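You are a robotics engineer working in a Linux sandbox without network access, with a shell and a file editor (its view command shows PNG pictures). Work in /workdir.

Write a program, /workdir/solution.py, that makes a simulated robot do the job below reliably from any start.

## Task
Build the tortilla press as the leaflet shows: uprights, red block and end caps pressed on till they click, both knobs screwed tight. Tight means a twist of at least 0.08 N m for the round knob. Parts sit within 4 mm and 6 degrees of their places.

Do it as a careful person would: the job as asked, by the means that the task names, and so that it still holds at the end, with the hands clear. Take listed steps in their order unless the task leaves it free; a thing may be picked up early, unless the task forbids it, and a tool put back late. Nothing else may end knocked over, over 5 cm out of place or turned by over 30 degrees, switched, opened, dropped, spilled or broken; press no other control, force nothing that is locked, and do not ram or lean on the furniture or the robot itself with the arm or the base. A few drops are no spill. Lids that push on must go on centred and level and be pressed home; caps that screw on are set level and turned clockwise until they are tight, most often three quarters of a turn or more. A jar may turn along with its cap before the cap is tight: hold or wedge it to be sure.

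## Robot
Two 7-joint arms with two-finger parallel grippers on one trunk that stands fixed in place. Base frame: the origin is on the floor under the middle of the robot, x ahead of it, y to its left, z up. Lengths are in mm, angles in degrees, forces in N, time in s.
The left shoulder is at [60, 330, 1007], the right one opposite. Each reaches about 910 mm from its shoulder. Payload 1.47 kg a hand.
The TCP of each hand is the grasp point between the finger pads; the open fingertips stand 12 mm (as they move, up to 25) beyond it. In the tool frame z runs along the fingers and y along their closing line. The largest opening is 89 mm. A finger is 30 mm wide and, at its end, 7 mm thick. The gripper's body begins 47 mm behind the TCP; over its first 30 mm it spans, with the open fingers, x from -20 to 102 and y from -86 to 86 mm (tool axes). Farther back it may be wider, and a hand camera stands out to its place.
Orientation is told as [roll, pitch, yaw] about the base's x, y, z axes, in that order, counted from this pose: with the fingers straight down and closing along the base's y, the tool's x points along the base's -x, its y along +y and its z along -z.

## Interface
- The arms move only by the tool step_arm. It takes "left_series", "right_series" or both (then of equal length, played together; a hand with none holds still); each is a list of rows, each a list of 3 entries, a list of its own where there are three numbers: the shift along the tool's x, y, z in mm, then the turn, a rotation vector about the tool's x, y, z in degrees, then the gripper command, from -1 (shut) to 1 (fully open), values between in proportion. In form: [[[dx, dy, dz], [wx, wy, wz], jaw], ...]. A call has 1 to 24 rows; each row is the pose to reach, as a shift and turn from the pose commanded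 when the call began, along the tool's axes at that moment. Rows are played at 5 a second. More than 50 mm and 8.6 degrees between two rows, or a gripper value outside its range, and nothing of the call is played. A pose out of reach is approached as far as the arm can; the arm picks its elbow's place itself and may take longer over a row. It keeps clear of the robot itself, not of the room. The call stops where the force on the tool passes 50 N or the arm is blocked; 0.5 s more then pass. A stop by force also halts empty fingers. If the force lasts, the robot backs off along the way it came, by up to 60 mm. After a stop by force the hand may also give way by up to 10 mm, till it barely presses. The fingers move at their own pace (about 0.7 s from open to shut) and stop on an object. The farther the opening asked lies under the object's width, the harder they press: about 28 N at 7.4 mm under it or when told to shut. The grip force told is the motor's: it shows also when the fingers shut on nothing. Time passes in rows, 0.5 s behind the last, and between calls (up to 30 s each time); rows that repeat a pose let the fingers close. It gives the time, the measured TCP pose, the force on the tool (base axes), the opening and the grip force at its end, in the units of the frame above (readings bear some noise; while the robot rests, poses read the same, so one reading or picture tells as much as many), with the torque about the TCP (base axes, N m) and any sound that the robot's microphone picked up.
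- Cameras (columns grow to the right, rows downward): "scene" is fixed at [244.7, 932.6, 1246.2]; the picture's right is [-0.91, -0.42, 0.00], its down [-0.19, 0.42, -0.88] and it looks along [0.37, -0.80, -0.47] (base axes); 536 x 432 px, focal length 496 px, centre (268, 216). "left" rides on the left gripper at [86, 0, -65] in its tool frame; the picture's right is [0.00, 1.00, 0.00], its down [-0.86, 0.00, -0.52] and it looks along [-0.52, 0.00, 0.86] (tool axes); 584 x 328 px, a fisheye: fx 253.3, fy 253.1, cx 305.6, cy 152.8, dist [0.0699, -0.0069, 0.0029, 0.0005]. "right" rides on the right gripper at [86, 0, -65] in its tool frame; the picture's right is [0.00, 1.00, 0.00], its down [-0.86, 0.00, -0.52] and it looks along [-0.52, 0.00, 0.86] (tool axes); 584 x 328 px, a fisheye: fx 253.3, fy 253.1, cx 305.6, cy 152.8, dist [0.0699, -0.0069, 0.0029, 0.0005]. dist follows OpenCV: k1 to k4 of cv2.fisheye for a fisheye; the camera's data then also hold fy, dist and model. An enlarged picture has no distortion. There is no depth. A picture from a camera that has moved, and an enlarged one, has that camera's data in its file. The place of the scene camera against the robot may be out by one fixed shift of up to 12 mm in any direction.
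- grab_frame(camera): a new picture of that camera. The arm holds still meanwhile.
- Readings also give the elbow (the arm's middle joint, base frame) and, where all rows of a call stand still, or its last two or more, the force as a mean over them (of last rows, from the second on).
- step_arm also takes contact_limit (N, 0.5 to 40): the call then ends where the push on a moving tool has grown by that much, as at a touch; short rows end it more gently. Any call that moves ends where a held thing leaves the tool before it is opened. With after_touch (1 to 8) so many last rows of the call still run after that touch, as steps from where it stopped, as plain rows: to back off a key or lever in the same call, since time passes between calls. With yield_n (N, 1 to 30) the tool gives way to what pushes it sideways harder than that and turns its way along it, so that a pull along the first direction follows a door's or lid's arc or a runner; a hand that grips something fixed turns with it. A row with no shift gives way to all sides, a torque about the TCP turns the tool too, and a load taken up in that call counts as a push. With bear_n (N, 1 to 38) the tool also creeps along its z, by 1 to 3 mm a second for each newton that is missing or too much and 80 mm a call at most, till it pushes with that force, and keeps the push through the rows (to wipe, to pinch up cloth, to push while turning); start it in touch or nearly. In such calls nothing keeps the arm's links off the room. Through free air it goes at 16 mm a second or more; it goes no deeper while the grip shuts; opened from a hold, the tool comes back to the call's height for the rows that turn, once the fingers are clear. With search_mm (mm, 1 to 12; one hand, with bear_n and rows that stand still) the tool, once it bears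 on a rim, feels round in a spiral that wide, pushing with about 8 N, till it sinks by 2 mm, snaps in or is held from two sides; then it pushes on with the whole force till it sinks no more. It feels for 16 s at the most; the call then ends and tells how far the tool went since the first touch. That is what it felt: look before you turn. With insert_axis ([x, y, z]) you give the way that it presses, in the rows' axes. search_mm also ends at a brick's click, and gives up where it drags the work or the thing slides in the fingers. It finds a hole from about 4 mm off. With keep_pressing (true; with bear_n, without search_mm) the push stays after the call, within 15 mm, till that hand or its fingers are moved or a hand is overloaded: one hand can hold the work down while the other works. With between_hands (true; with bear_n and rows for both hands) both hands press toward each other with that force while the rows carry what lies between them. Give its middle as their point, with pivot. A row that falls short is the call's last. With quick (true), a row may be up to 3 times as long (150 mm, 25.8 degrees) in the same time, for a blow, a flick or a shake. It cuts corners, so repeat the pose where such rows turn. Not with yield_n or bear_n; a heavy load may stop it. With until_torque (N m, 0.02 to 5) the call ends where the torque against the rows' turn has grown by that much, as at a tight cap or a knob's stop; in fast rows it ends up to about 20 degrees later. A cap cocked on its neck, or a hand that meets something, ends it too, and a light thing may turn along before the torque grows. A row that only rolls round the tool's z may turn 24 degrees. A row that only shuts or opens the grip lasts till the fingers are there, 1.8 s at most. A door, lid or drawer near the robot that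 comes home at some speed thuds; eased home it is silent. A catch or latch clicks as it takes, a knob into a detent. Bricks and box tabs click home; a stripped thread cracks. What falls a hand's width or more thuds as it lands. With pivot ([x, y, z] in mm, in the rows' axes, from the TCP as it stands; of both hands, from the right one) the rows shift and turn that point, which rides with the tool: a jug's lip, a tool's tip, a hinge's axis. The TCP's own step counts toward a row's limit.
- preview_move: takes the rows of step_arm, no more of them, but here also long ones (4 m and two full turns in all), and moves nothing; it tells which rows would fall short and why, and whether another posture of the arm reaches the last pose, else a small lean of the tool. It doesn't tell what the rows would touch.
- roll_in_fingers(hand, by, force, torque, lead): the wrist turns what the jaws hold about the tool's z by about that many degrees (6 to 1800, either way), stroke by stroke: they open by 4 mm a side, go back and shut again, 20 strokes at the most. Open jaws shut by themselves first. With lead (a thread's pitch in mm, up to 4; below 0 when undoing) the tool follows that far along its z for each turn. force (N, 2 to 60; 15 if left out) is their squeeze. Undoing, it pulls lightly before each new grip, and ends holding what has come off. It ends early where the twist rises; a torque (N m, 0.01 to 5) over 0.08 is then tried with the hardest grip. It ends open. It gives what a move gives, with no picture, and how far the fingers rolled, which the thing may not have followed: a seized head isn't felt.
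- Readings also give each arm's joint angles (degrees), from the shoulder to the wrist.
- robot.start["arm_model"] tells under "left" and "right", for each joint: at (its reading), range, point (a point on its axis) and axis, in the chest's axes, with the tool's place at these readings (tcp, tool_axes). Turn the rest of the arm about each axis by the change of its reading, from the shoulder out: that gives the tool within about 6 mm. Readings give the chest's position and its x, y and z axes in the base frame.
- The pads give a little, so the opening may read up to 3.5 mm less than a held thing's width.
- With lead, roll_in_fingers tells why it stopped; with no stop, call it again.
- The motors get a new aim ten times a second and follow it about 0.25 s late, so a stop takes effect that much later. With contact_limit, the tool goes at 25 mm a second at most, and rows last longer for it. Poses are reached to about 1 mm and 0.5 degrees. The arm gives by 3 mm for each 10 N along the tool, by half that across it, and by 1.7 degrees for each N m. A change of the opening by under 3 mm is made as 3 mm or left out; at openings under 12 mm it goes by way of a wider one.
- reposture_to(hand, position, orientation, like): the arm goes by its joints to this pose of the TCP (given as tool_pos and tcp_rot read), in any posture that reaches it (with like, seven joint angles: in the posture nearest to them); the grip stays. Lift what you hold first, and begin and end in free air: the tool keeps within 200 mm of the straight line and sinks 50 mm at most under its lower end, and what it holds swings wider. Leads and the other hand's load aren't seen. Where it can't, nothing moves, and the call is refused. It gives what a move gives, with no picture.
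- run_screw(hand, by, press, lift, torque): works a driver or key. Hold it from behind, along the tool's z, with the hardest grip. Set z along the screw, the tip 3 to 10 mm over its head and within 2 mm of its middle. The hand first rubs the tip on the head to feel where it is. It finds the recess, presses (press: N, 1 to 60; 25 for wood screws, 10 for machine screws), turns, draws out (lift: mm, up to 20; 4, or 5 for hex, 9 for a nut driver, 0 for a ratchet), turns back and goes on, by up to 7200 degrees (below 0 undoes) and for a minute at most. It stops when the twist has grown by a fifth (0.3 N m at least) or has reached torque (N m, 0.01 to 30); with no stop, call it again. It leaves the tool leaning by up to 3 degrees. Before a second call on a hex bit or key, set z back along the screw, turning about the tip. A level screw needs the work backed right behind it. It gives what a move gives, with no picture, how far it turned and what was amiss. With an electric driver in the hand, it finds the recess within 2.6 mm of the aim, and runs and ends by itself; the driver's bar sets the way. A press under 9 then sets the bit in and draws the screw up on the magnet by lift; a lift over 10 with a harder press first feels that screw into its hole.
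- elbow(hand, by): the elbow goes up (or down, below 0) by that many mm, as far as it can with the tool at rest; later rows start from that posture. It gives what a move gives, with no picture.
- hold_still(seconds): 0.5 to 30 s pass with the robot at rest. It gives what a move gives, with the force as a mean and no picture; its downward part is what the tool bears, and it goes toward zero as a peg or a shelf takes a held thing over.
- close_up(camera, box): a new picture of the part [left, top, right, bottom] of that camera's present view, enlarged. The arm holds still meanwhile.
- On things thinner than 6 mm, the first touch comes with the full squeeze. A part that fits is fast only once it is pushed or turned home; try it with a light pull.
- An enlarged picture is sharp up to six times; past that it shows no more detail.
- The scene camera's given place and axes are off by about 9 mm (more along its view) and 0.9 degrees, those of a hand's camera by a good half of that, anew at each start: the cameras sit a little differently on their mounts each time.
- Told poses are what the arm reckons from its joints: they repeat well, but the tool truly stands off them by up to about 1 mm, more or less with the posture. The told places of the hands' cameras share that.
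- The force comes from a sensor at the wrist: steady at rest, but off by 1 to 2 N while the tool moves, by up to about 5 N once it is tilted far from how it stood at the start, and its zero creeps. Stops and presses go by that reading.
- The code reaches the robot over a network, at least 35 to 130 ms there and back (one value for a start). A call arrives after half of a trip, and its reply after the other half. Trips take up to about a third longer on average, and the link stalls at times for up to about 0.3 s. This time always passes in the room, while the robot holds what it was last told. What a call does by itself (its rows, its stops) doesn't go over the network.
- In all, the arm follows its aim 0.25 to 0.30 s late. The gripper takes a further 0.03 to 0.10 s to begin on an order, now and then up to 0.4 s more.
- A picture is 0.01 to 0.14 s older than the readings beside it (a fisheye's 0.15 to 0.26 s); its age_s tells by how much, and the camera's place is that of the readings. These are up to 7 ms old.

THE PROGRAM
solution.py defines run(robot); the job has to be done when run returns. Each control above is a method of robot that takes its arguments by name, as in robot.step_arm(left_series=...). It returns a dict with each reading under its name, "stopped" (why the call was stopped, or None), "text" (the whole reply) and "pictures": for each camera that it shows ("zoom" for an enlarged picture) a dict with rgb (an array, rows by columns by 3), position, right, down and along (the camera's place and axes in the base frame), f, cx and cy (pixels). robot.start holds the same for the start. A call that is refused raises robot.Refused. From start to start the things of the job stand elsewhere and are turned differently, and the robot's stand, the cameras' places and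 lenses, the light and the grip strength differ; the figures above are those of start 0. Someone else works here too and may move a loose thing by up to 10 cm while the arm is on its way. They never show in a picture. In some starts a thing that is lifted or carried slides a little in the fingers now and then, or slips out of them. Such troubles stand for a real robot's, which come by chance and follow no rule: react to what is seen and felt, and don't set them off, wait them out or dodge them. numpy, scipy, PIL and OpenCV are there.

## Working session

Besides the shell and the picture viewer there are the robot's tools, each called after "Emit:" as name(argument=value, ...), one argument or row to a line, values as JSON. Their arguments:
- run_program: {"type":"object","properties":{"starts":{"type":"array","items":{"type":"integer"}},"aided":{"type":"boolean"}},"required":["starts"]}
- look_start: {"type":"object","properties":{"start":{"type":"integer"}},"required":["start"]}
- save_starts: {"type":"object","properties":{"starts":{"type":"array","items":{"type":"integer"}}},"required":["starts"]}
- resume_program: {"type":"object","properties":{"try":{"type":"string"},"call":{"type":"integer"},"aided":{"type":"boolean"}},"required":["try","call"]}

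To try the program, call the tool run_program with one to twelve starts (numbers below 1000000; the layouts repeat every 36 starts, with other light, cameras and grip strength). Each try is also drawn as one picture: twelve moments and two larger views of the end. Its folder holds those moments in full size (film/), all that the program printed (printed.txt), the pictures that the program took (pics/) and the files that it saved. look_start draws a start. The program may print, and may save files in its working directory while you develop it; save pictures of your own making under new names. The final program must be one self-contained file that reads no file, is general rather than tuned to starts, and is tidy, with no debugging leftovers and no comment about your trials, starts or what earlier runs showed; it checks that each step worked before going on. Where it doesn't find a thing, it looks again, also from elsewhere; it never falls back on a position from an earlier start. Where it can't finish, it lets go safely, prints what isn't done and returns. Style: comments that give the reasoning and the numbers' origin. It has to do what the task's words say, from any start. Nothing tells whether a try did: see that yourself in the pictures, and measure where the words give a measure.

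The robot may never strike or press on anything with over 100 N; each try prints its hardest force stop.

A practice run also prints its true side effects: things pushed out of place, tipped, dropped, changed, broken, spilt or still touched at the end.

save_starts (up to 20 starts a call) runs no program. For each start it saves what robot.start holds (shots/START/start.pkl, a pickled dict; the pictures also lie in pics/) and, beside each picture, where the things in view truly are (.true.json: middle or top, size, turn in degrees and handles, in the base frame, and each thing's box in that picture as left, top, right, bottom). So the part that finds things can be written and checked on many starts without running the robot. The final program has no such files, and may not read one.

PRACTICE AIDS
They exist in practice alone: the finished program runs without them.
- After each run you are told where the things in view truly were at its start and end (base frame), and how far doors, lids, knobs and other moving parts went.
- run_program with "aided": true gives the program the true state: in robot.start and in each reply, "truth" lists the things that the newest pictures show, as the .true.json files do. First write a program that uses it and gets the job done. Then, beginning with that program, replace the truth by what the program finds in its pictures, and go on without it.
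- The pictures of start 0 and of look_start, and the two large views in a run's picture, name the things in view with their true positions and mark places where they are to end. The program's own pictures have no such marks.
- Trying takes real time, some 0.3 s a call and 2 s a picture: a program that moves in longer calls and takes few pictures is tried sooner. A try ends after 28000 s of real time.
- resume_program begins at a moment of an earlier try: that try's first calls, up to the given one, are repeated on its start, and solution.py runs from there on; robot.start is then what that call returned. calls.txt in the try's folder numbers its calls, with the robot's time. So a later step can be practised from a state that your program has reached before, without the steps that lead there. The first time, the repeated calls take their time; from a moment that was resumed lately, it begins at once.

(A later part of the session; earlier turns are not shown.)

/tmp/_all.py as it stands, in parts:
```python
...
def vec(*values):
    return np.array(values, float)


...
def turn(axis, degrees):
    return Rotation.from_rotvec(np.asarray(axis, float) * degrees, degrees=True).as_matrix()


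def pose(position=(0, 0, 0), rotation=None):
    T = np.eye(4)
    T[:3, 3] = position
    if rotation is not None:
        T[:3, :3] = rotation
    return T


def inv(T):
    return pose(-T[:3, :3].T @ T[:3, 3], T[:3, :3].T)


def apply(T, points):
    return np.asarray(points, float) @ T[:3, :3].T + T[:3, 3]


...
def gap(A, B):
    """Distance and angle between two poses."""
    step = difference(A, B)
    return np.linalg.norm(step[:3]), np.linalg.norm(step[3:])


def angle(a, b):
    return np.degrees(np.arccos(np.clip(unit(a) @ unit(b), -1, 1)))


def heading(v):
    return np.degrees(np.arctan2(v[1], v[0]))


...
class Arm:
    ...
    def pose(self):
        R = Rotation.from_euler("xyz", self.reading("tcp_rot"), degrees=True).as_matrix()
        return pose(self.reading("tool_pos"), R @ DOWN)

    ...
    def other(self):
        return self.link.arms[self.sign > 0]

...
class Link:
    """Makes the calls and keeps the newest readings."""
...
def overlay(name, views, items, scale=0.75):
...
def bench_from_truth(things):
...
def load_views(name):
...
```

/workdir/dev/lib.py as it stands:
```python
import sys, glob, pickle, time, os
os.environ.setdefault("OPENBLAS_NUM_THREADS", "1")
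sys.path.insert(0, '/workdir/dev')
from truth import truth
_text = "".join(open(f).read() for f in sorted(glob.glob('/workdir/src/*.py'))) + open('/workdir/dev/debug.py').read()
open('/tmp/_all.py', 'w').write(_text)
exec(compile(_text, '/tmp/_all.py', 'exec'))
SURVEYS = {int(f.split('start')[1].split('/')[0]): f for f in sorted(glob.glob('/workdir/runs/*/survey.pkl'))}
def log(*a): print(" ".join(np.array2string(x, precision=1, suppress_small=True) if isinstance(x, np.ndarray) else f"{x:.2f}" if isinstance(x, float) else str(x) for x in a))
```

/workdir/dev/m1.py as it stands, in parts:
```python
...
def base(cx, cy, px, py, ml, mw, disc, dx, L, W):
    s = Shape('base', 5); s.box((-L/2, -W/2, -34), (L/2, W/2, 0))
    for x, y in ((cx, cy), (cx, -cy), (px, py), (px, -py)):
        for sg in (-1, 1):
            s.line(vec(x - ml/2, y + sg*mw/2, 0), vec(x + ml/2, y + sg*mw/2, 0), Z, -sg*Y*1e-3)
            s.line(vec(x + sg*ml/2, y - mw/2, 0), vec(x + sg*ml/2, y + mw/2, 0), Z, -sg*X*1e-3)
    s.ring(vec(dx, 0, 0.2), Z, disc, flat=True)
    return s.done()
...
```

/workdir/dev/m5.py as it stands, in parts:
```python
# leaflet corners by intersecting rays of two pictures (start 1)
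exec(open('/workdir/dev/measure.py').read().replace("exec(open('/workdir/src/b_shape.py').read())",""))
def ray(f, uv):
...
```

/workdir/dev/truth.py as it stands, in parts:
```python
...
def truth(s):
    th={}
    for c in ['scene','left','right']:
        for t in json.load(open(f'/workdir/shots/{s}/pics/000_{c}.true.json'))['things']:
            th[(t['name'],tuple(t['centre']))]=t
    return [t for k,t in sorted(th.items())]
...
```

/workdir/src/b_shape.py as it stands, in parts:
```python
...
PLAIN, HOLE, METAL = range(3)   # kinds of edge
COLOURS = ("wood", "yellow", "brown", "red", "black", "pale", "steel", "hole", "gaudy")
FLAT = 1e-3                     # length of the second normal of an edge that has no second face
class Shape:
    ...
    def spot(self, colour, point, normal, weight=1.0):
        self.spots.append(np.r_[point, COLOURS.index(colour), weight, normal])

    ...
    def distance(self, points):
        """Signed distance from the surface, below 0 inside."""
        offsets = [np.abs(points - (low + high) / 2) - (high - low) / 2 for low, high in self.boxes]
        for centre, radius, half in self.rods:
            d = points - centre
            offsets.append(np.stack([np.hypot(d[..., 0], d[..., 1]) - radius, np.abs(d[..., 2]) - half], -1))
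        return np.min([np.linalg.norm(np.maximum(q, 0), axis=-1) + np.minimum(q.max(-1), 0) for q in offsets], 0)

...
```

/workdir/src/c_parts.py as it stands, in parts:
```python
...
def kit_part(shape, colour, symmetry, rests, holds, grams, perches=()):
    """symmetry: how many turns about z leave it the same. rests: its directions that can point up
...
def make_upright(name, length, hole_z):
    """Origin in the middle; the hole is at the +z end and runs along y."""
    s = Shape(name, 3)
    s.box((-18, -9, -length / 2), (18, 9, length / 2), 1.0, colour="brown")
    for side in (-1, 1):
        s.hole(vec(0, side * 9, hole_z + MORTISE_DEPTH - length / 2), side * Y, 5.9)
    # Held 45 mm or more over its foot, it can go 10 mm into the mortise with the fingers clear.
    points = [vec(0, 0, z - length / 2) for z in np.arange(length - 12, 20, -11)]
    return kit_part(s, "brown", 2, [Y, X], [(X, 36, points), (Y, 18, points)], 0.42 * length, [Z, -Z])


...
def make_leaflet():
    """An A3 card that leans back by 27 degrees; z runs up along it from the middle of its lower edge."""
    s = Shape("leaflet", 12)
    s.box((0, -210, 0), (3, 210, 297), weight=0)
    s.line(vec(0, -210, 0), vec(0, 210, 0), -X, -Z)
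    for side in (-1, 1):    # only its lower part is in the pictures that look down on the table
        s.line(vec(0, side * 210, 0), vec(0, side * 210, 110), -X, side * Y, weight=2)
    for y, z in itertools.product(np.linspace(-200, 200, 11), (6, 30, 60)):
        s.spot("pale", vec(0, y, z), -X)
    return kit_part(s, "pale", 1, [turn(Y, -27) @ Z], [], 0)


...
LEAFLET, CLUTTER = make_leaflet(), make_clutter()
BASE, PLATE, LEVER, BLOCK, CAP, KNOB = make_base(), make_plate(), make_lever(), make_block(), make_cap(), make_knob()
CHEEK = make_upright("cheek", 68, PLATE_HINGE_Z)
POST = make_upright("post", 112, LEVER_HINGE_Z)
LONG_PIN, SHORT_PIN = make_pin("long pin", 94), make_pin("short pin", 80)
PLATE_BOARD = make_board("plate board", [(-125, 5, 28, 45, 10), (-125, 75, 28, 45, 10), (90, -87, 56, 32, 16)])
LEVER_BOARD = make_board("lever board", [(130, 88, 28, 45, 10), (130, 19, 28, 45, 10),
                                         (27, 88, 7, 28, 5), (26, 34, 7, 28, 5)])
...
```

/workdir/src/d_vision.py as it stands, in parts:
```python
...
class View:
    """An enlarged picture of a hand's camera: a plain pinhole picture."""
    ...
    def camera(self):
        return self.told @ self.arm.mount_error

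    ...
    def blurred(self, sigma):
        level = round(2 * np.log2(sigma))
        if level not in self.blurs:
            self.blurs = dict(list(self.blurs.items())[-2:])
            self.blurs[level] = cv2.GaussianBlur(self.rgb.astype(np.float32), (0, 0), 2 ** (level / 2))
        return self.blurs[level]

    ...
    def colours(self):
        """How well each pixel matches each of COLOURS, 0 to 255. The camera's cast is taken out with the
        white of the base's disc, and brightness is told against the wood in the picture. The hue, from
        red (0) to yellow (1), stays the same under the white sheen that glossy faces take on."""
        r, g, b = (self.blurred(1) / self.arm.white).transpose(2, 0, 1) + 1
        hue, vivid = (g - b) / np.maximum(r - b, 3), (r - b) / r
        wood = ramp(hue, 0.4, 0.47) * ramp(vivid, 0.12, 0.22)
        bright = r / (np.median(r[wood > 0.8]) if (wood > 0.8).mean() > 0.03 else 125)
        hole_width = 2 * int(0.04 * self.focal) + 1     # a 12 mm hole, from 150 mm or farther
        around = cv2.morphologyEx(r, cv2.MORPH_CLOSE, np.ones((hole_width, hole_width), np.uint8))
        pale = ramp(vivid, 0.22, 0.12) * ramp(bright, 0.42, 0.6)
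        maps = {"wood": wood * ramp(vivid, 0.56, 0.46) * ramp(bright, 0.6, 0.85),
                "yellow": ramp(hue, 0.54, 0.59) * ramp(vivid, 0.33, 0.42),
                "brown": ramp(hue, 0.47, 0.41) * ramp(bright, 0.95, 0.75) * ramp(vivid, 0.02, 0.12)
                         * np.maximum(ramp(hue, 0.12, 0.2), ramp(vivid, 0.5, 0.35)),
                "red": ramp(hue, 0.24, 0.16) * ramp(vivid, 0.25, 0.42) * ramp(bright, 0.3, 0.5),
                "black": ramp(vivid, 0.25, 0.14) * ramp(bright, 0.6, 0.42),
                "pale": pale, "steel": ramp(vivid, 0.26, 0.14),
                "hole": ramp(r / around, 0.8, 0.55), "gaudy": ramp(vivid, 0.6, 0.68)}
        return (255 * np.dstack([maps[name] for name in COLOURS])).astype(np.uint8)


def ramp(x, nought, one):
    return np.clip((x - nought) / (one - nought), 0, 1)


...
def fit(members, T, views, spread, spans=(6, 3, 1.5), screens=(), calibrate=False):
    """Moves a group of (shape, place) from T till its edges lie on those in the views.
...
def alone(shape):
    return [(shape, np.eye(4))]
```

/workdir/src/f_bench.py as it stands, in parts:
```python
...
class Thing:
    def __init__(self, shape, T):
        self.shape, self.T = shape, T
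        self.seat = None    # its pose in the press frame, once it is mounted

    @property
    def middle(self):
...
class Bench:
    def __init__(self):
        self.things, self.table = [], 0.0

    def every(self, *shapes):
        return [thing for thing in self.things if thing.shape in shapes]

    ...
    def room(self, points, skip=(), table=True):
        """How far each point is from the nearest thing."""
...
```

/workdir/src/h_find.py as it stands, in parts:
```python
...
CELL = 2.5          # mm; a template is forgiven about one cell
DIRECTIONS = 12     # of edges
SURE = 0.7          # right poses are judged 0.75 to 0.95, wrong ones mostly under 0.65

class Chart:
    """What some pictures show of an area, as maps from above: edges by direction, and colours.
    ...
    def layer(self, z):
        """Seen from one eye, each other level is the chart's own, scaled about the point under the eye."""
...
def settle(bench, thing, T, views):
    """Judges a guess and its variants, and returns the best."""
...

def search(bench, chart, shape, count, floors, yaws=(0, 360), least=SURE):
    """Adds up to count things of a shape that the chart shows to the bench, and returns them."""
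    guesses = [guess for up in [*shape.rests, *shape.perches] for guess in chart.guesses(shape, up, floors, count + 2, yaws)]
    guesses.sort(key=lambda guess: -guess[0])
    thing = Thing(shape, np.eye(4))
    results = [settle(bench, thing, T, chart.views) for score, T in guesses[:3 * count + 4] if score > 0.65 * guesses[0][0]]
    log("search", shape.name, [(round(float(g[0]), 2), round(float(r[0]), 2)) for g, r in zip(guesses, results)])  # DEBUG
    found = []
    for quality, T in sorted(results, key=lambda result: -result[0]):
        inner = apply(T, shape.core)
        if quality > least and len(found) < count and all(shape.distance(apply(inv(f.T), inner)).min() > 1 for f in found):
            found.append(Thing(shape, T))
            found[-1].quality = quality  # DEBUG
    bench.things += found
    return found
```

View /tmp/m.jpg

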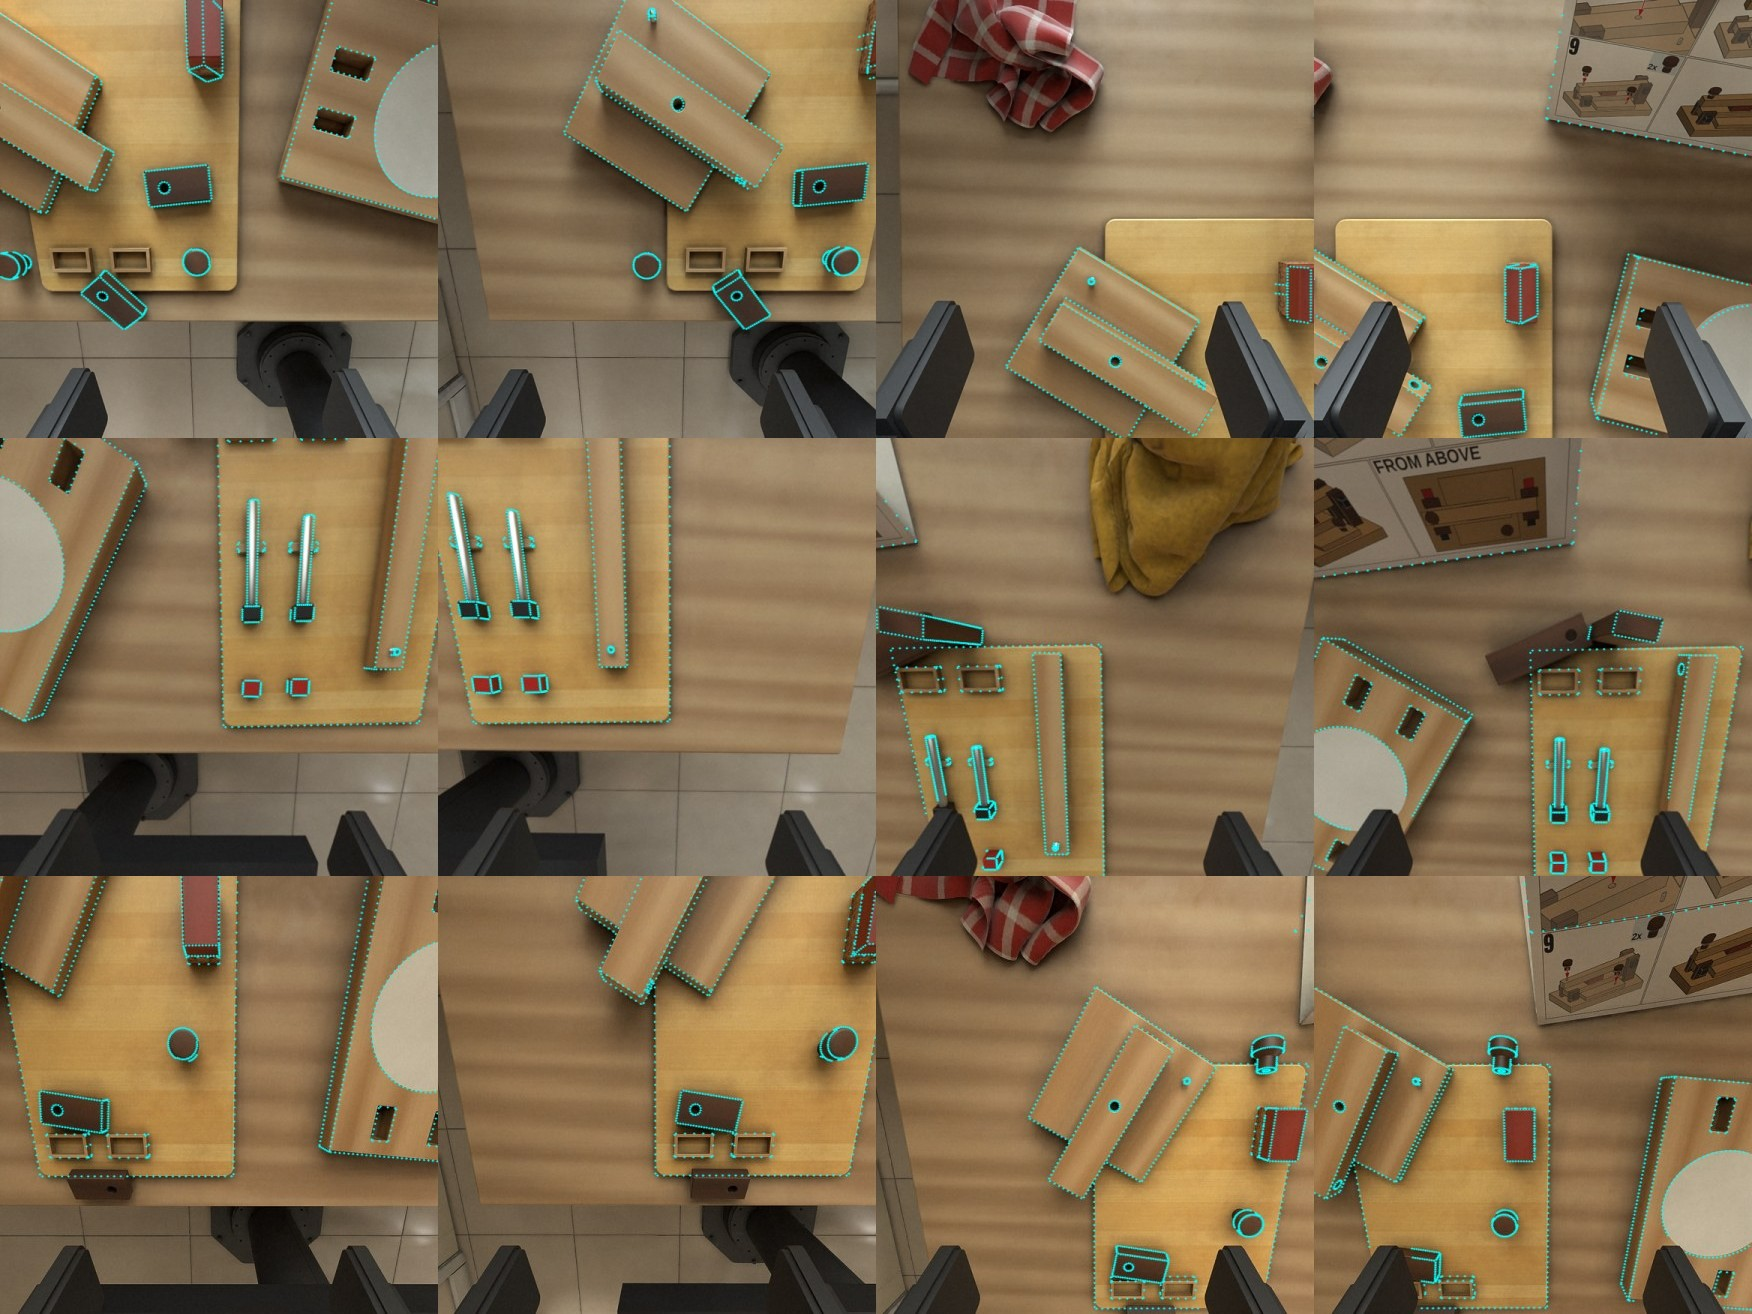

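```bash
cd /workdir && python3 - <<'E'
import re
def sub(f, a, b, cnt=1):
    s=open(f).read(); assert a in s, (f,a); open(f,'w').write(s.replace(a,b,cnt))
sub('src/c_parts.py', '''    return kit_part(s, "brown", 2, [Y, X], [(X, 36, points), (Y, 18, points)], 0.42 * length, [Z, -Z])''',
'''    perches = [Z, -Z, turn(Z, 30) @ Y, turn(Z, -30) @ Y]     # on end, or propped on the edge of a board
    return kit_part(s, "brown", 2, [Y, X], [(X, 36, points), (Y, 18, points)], 0.42 * length, perches)''')
sub('src/c_parts.py', '''    for y, z in itertools.product(np.linspace(-200, 200, 11), (6, 30, 60)):
        s.spot("pale", vec(0, y, z), -X)
''','''    for y in np.linspace(-200, 200, 11):
        s.spot("pale", vec(0, y, 5), -X)
        s.spot("pale", vec(0, y, 14), -X)
        s.spot("tinted", vec(-12, y, -6), -X, 2)    # the table before it
''')
sub('src/b_shape.py', '"hole", "gaudy")', '"hole", "gaudy", "tinted")')
sub('src/d_vision.py', '"gaudy": ramp(vivid, 0.6, 0.68)}', '"gaudy": ramp(vivid, 0.6, 0.68), "tinted": wood}')
s=open('src/h_find.py').read()
i=s.index('def search(')
s=s[:i]+'''def candidates(bench, chart, thing, count, floors, yaws=(0, 360)):
    """Judged poses for a thing in the chart, the best first; enough of them to hold count things."""
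    shape = thing.shape
    guesses = [guess for up in [*shape.rests, *shape.perches] for guess in chart.guesses(shape, up, floors, count + 2, yaws)]
    guesses.sort(key=lambda guess: -guess[0])
    results = [settle(bench, thing, T, chart.views) for score, T in guesses[:4 * count + 4] if score > 0.65 * guesses[0][0]]
    log("search", shape.name, [(round(float(g[0]), 2), round(float(r[0]), 2)) for g, r in zip(guesses, results)])  # DEBUG
    return sorted(results, key=lambda result: -result[0])


def search(bench, chart, shape, count, floors):
    """Adds up to count things of a shape that the chart shows to the bench."""
    found = []
    for quality, T in candidates(bench, chart, Thing(shape, None), count, floors):
        apart = all(shape.distance(apply(inv(other.T) @ T, shape.core)).min() > 1 for other in found)
        phantom = any(kind is shape and np.linalg.norm(apply(T, shape.middle) - place) < 15 for kind, place in bench.phantoms)
        if quality > LIKELY and len(found) < count and apart and not phantom:
            found.append(Thing(shape, T))
            found[-1].quality = quality  # DEBUG
    bench.things += found


def find_furniture(bench, chart):
    """Adds the leaflet and the two boards to the bench. All three face the robot."""
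    def options(shape):
        results = candidates(bench, chart, Thing(shape, None), 1, [bench.table], (-30, 30))
        return [(quality, [Thing(shape, T)]) for quality, T in results if quality > 0.35] + [(0, [])]

    # The boards differ only in their fittings, so they are told apart as a pair.
    pairs = [(q + r, a + b) for (q, a), (r, b) in itertools.product(options(PLATE_BOARD), options(LEVER_BOARD))
             if not (a and b and gap(a[0].T, b[0].T)[0] < 230)]
    bench.things += max(pairs, key=lambda pair: pair[0])[1] + options(LEAFLET)[0][1]


def find_clutter(bench, chart):
    """Marks the gloves and cloths that lie about, by their strong colours."""
    maps = chart.layer(bench.table + 40)
    gaudy = cv2.blur(np.maximum(*(maps[DIRECTIONS + COLOURS.index(name)] for name in ("gaudy", "red"))), (12, 12))
    spots = np.array([(*(chart.low + CELL * 12 * vec(i, j)), bench.table) for j, i in np.argwhere(gaudy[::12, ::12] > 70)]).reshape(-1, 3)
    bench.things += [Thing(CLUTTER, pose(spot)) for spot in spots[bench.room(spots + 10 * Z, table=False) > 35]]


def find_base(view):
    """The judged pose of the base in a picture. Its white disc, 136 mm across, tells how far below it lies."""
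    r, _, b = view.blurred(1).transpose(2, 0, 1) + 1
    eye, best = view.camera[:3, 3], (0.0, None)
    tried = []
    for limit in np.arange(0.1, 0.45, 0.04):    # the camera's cast is not known yet
        mask = cv2.morphologyEx(np.uint8(((r - b) / r < limit) & (r > 70)), cv2.MORPH_OPEN, np.ones((5, 5), np.uint8))
        for outline in cv2.findContours(mask, cv2.RETR_LIST, cv2.CHAIN_APPROX_NONE)[0]:
            rays = np.c_[(outline[:, 0] - view.centre) / view.focal, np.ones(len(outline))] @ view.camera[:3, :3].T
            if len(outline) < 120 or rays[:, 2].max() > -0.2:
                continue
            rim = rays[:, :2] / -rays[:, 2:]    # on a level 1 mm under the camera
            centre, radius = cv2.minEnclosingCircle(np.float32(rim))
            middle = eye + 68 / radius * vec(*centre, -1)
            round_share = (np.linalg.norm(rim - centre, axis=1) > 0.93 * radius).mean()
            if round_share > 0.5 and 150 < 68 / radius < 700 and all(np.linalg.norm(middle - other) > 15 for other in tried):
                tried.append(middle)
                poses = [pose(middle, turn(Z, yaw)) for yaw in range(0, 180, 4)]
                T = max((fit(alone(BASE), T, [view], (3, 3, 8, 0.1, 0.1, 3), (7, 3)) for T in poses), key=lambda result: result[1])[0]
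                for half_turn in (0, 180):
                    result = fit(alone(BASE), T @ pose(rotation=turn(Z, half_turn)), [view], (3, 3, 8, 1, 1, 2), (5, 2.5))
                    best = max(best, result[::-1], key=lambda result: result[0])
    return best
'''
s=s.replace('''SURE = 0.7          # right poses are judged 0.75 to 0.95, wrong ones mostly under 0.65''','''SURE, LIKELY = 0.7, 0.5     # from near by, right poses are judged 0.75 to 0.95, wrong ones mostly under 0.65''')
open('src/h_find.py','w').write(s)
sub('src/f_bench.py','''        self.things, self.table = [], 0.0
''','''        self.things, self.table = [], 0.0
        self.phantoms = []      # shapes and places that a near look did not bear out
''')
sub('src/f_bench.py','''once it is mounted
''','''once it is mounted
        self.sure = False   # whether it has been seen from near by to lie so
''')
E
cat > dev/t_find.py <<'E'
exec(open('/workdir/dev/lib.py').read())
verbose = '-v' in sys.argv
if not verbose: log = lambda *a: None
for n in [int(a) for a in sys.argv[1:] if a.isdigit()] or SURVEYS:
    views, d = load_views(SURVEYS[n]); t0 = time.time()
    bench = Bench(); base = Thing(BASE, d['press']); base.seat = np.eye(4); bench.things.append(base); bench.table = d['press'][2, 3] - 34
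    b = d['press'][:3, 3]; sv = views[5:9] + views[13:17]
    chart = Chart(sv, b + (-300, -720, 0), b + (460, 640, 0), bench.table + 20)
    floors = bench.table + vec(0, 5, 10)
    find_furniture(bench, chart)
    for s, c in ((PLATE, 1), (LEVER, 1), (LONG_PIN, 1), (SHORT_PIN, 1), (POST, 2), (CHEEK, 2), (BLOCK, 1), (KNOB, 2), (CAP, 2)):
        search(bench, chart, s, c, floors)
    nn = len(bench.things); find_clutter(bench, chart)
    tr = bench_from_truth(truth(n)); out = []
    for t in bench.things[1:nn]:
        m = min(tr.every(t.shape), key=lambda o: np.linalg.norm(o.middle - t.middle))
        dist = np.linalg.norm(m.middle - t.middle); ang = angle(m.T[:3, 2], t.T[:3, 2]) if t.shape not in (LEVER, PLATE) else angle(m.T[:3, 0], t.T[:3, 0])
        if t.shape is LEAFLET: out.append(f"leaf dx {t.T[0,3]-b[0]:.0f} yaw {heading(t.T[:3,0]):.0f}")
        elif dist > 4.5 or (ang > 12 and t.shape is not CAP): out.append(f"{t.shape.name} {getattr(t, 'quality', 0):.2f}" + f"!{dist:.0f}mm/{ang:.0f}")
    print(n, f"{time.time() - t0:.0f}s", nn, len(bench.things) - nn, "; ".join(out), flush=True)
    items = [(t.shape, t.T) for t in bench.things]
    overlay(f"/tmp/f{n}a.jpg", sv[:4], items); overlay(f"/tmp/f{n}b.jpg", sv[4:], items)
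    if '-c' in sys.argv: print(np.round([t.T[:2,3] for t in bench.every(CLUTTER)]).astype(int).tolist())
E
cat > dev/t_base.py <<'E'
exec(open('/workdir/dev/lib.py').read())
for n in range(24):
    st = pickle.load(open(f'/workdir/shots/{n}/start.pkl', 'rb'))
    class F: pass
    r = F(); r.start = st; link = Link(r); tb = bench_from_truth(truth(n)).press; out = []
    for arm in link.arms:
        p = st['pictures'][arm.side]; K = np.array([[p['f'], 0, p['cx']], [0, p['fy'], p['cy']], [0, 0, 1]]); f = 292 / 0.9
        m = cv2.fisheye.initUndistortRectifyMap(K, vec(*p['dist']), np.eye(3), np.array([[f, 0, 292], [0, f, 292], [0, 0, 1]]), (584, 584), cv2.CV_32FC1)
        v = View(dict(p, rgb=cv2.remap(p['rgb'], *m, cv2.INTER_CUBIC), f=f, cx=292, cy=292), arm); t0 = time.time()
        q, T = find_base(v)
        out.append(f"{arm.side[0]}@{arm.pose[:3,3].round().astype(int)} {q:.2f} " + ("" if T is None else f"{gap(T, tb)[0]:.0f}/{gap(T, tb)[1]:.0f}"))
    print(n, *out)
E
(python3 dev/t_find.py 0 1 5 7 9 12 13 > /tmp/fa.txt 2>&1 & python3 dev/t_find.py 14 15 18 21 23 > /tmp/fb.txt 2>&1; python3 dev/t_base.py > /tmp/fc.txt 2>&1; wait; cat /tmp/fa.txt /tmp/fb.txt /tmp/fc.txt)
```

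```text
0 37s 17 232 leaf dx 228 yaw -10; post 0.66!13mm/2
1 37s 17 254 leaf dx 236 yaw 7; post 0.77!3mm/179
5 37s 17 294 leaf dx 232 yaw 6
7 40s 17 301 leaf dx 197 yaw 0
9 39s 17 305 leaf dx 226 yaw -2
12 38s 17 302 leaf dx 209 yaw -0
13 38s 17 283 leaf dx 269 yaw 11
14 39s 17 289 leaf dx 244 yaw -12
15 38s 17 276 leaf dx 221 yaw -8
18 38s 17 286 leaf dx 261 yaw -2; short pin 0.67!321mm/173
21 36s 17 260 leaf dx 257 yaw -6; block 0.76!2mm/45
23 37s 17 273 leaf dx 208 yaw -6
0 l@[ 370  329 1075] 0.80 10/0 r@[ 388  -53 1098] 0.87 13/1
1 l@[ 425  184 1056] 0.61 5/1 r@[ 418 -199 1030] 0.69 10/1
2 l@[ 381  262 1083] 0.81 9/0 r@[ 375 -112 1081] 0.72 10/1
3 l@[ 442  299 1043] 0.81 16/0 r@[ 460  -52 1014] 0.76 6/0
4 l@[ 418  428 1098] 0.81 11/1 r@[491  -4 996] 0.87 7/0
5 l@[ 404  225 1064] 0.74 6/1 r@[ 441 -139 1058] 0.80 6/1
6 l@[ 450  110 1027] 0.81 8/0 r@[ 427 -178 1045] 0.87 3/0
7 l@[ 413  208 1044] 0.62 6/0 r@[ 451 -103  993] 0.85 3/1
8 l@[ 432  304 1048] 0.68 6/1 r@[ 386  -67 1057] 0.83 4/1
9 l@[ 393  246 1054] 0.80 1/0 r@[ 386  -67 1056] 0.83 8/1
10 l@[ 431  255 1029] 0.67 12/1 r@[ 389  -42 1057] 0.82 8/0
11 l@[ 372  123 1096] 0.76 5/1 r@[ 437 -256 1094] 0.85 16/0
12 l@[ 406  222 1100] 0.82 5/1 r@[ 450 -111  994] 0.83 8/0
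13 l@[578 324 993] 0.00  r@[ 422 -191 1050] 0.72 7/1
14 l@[ 428  178 1070] 0.68 9/0 r@[ 431 -166 1035] 0.80 5/0
15 l@[ 458  423 1042] 0.43 18/2 r@[ 388  -55 1087] 0.80 6/1
16 l@[ 365  285 1088] 0.68 6/1 r@[ 484  -77 1084] 0.82 3/1
17 l@[ 450  456 1029] 0.00  r@[ 384  -71 1092] 0.88 9/1
18 l@[ 395  242 1091] 0.61 3/1 r@[ 523  -62 1039] 0.77 7/1
19 l@[ 418  200 1043] 0.62 15/1 r@[ 386  -67 1060] 0.81 6/1
20 l@[ 383  259 1097] 0.78 2/1 r@[ 452 -104 1000] 0.80 8/0
21 l@[ 406  223 1088] 0.69 6/1 r@[ 435 -158 1063] 0.80 8/0
22 l@[ 439  147 1030] 0.64 16/2 r@[ 417 -201 1056] 0.81 6/1
23 l@[ 406  222 1033] 0.58 8/2 r@[ 383  -80 1095] 0.81 10/0
```

```bash
cd /workdir && sed -i 's/gaudy\[::12, ::12\] > 70/gaudy[::12, ::12] > 110/' src/h_find.py && (python3 dev/t_find.py -v -c 18 2>&1 | grep -v "^search \(plate\|lever\|knob\|cap\|cheek\|block\)" & python3 dev/t_find.py -v -c 0 | grep -v "^search \(plate\|lever\|knob\|cap\|cheek\|block\)" ; wait); python3 - <<'E'
from PIL import Image
ims=[Image.open(f'/tmp/f{n}.jpg') for n in ('18b','0b')]
M=Image.new('RGB',(ims[0].width,sum(i.height for i in ims)))
for k,i in enumerate(ims): M.paste(i,(0,k*i.height))
M.save('/tmp/m.jpg',quality=90)
E
```

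```text
search leaflet [(0.76, 0.82), (0.68, 0.69), (0.64, 0.63)]
search long pin [(0.81, 0.71), (0.74, 0.22), (0.73, 0.47)]
search short pin [(0.77, 0.72), (0.76, 0.46), (0.7, 0.35)]
search post [(0.85, 0.85), (0.8, 0.29), (0.76, 0.84), (0.74, 0.66), (0.73, 0.58), (0.71, 0.57), (0.69, 0.24), (0.67, -0.4), (0.67, -0.28), (0.66, 0.29), (0.65, 0.54), (0.65, 0.39)]
0 36s 17 41 leaf dx 228 yaw -10; post 0.66!13mm/2
[[981, -564], [1011, -564], [921, -534], [951, -534], [981, -534], [1011, -534], [921, -504], [951, -504], [981, -504], [1011, -504], [891, -474], [921, -474], [951, -474], [981, -474], [1011, -474], [861, -444], [891, -444], [921, -444], [951, -444], [981, -444], [1011, -444], [891, -414], [921, -414], [951, -414], [921, 546], [951, 546], [1011, 546], [921, 576], [951, 576], [921, 606], [951, 606], [981, 606], [1011, 606], [951, 636], [981, 636], [1011, 636], [951, 666], [981, 666], [1011, 666], [951, 696], [981, 696]]
search leaflet [(0.61, 0.82), (0.57, 0.0), (0.53, 0.17)]
search long pin [(0.79, 0.6), (0.72, 0.53), (0.64, -0.4)]
search short pin [(0.77, 0.57), (0.75, 0.3), (0.62, 0.67)]
search post [(0.84, 0.72), (0.84, 0.46), (0.83, 0.75), (0.81, 0.75), (0.81, 0.46), (0.77, 0.72), (0.73, 0.3), (0.7, 0.21), (0.7, 0.36), (0.69, 0.14), (0.68, -0.15), (0.66, 0.02)]
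18 37s 17 15 leaf dx 261 yaw -2; short pin 0.67!321mm/173
[[924, -606], [924, -576], [894, -546], [924, -546], [864, -516], [894, -516], [924, -516], [864, -486], [894, -486], [924, -486], [894, -456], [924, -456], [924, 474], [924, 504], [924, 534]]
```

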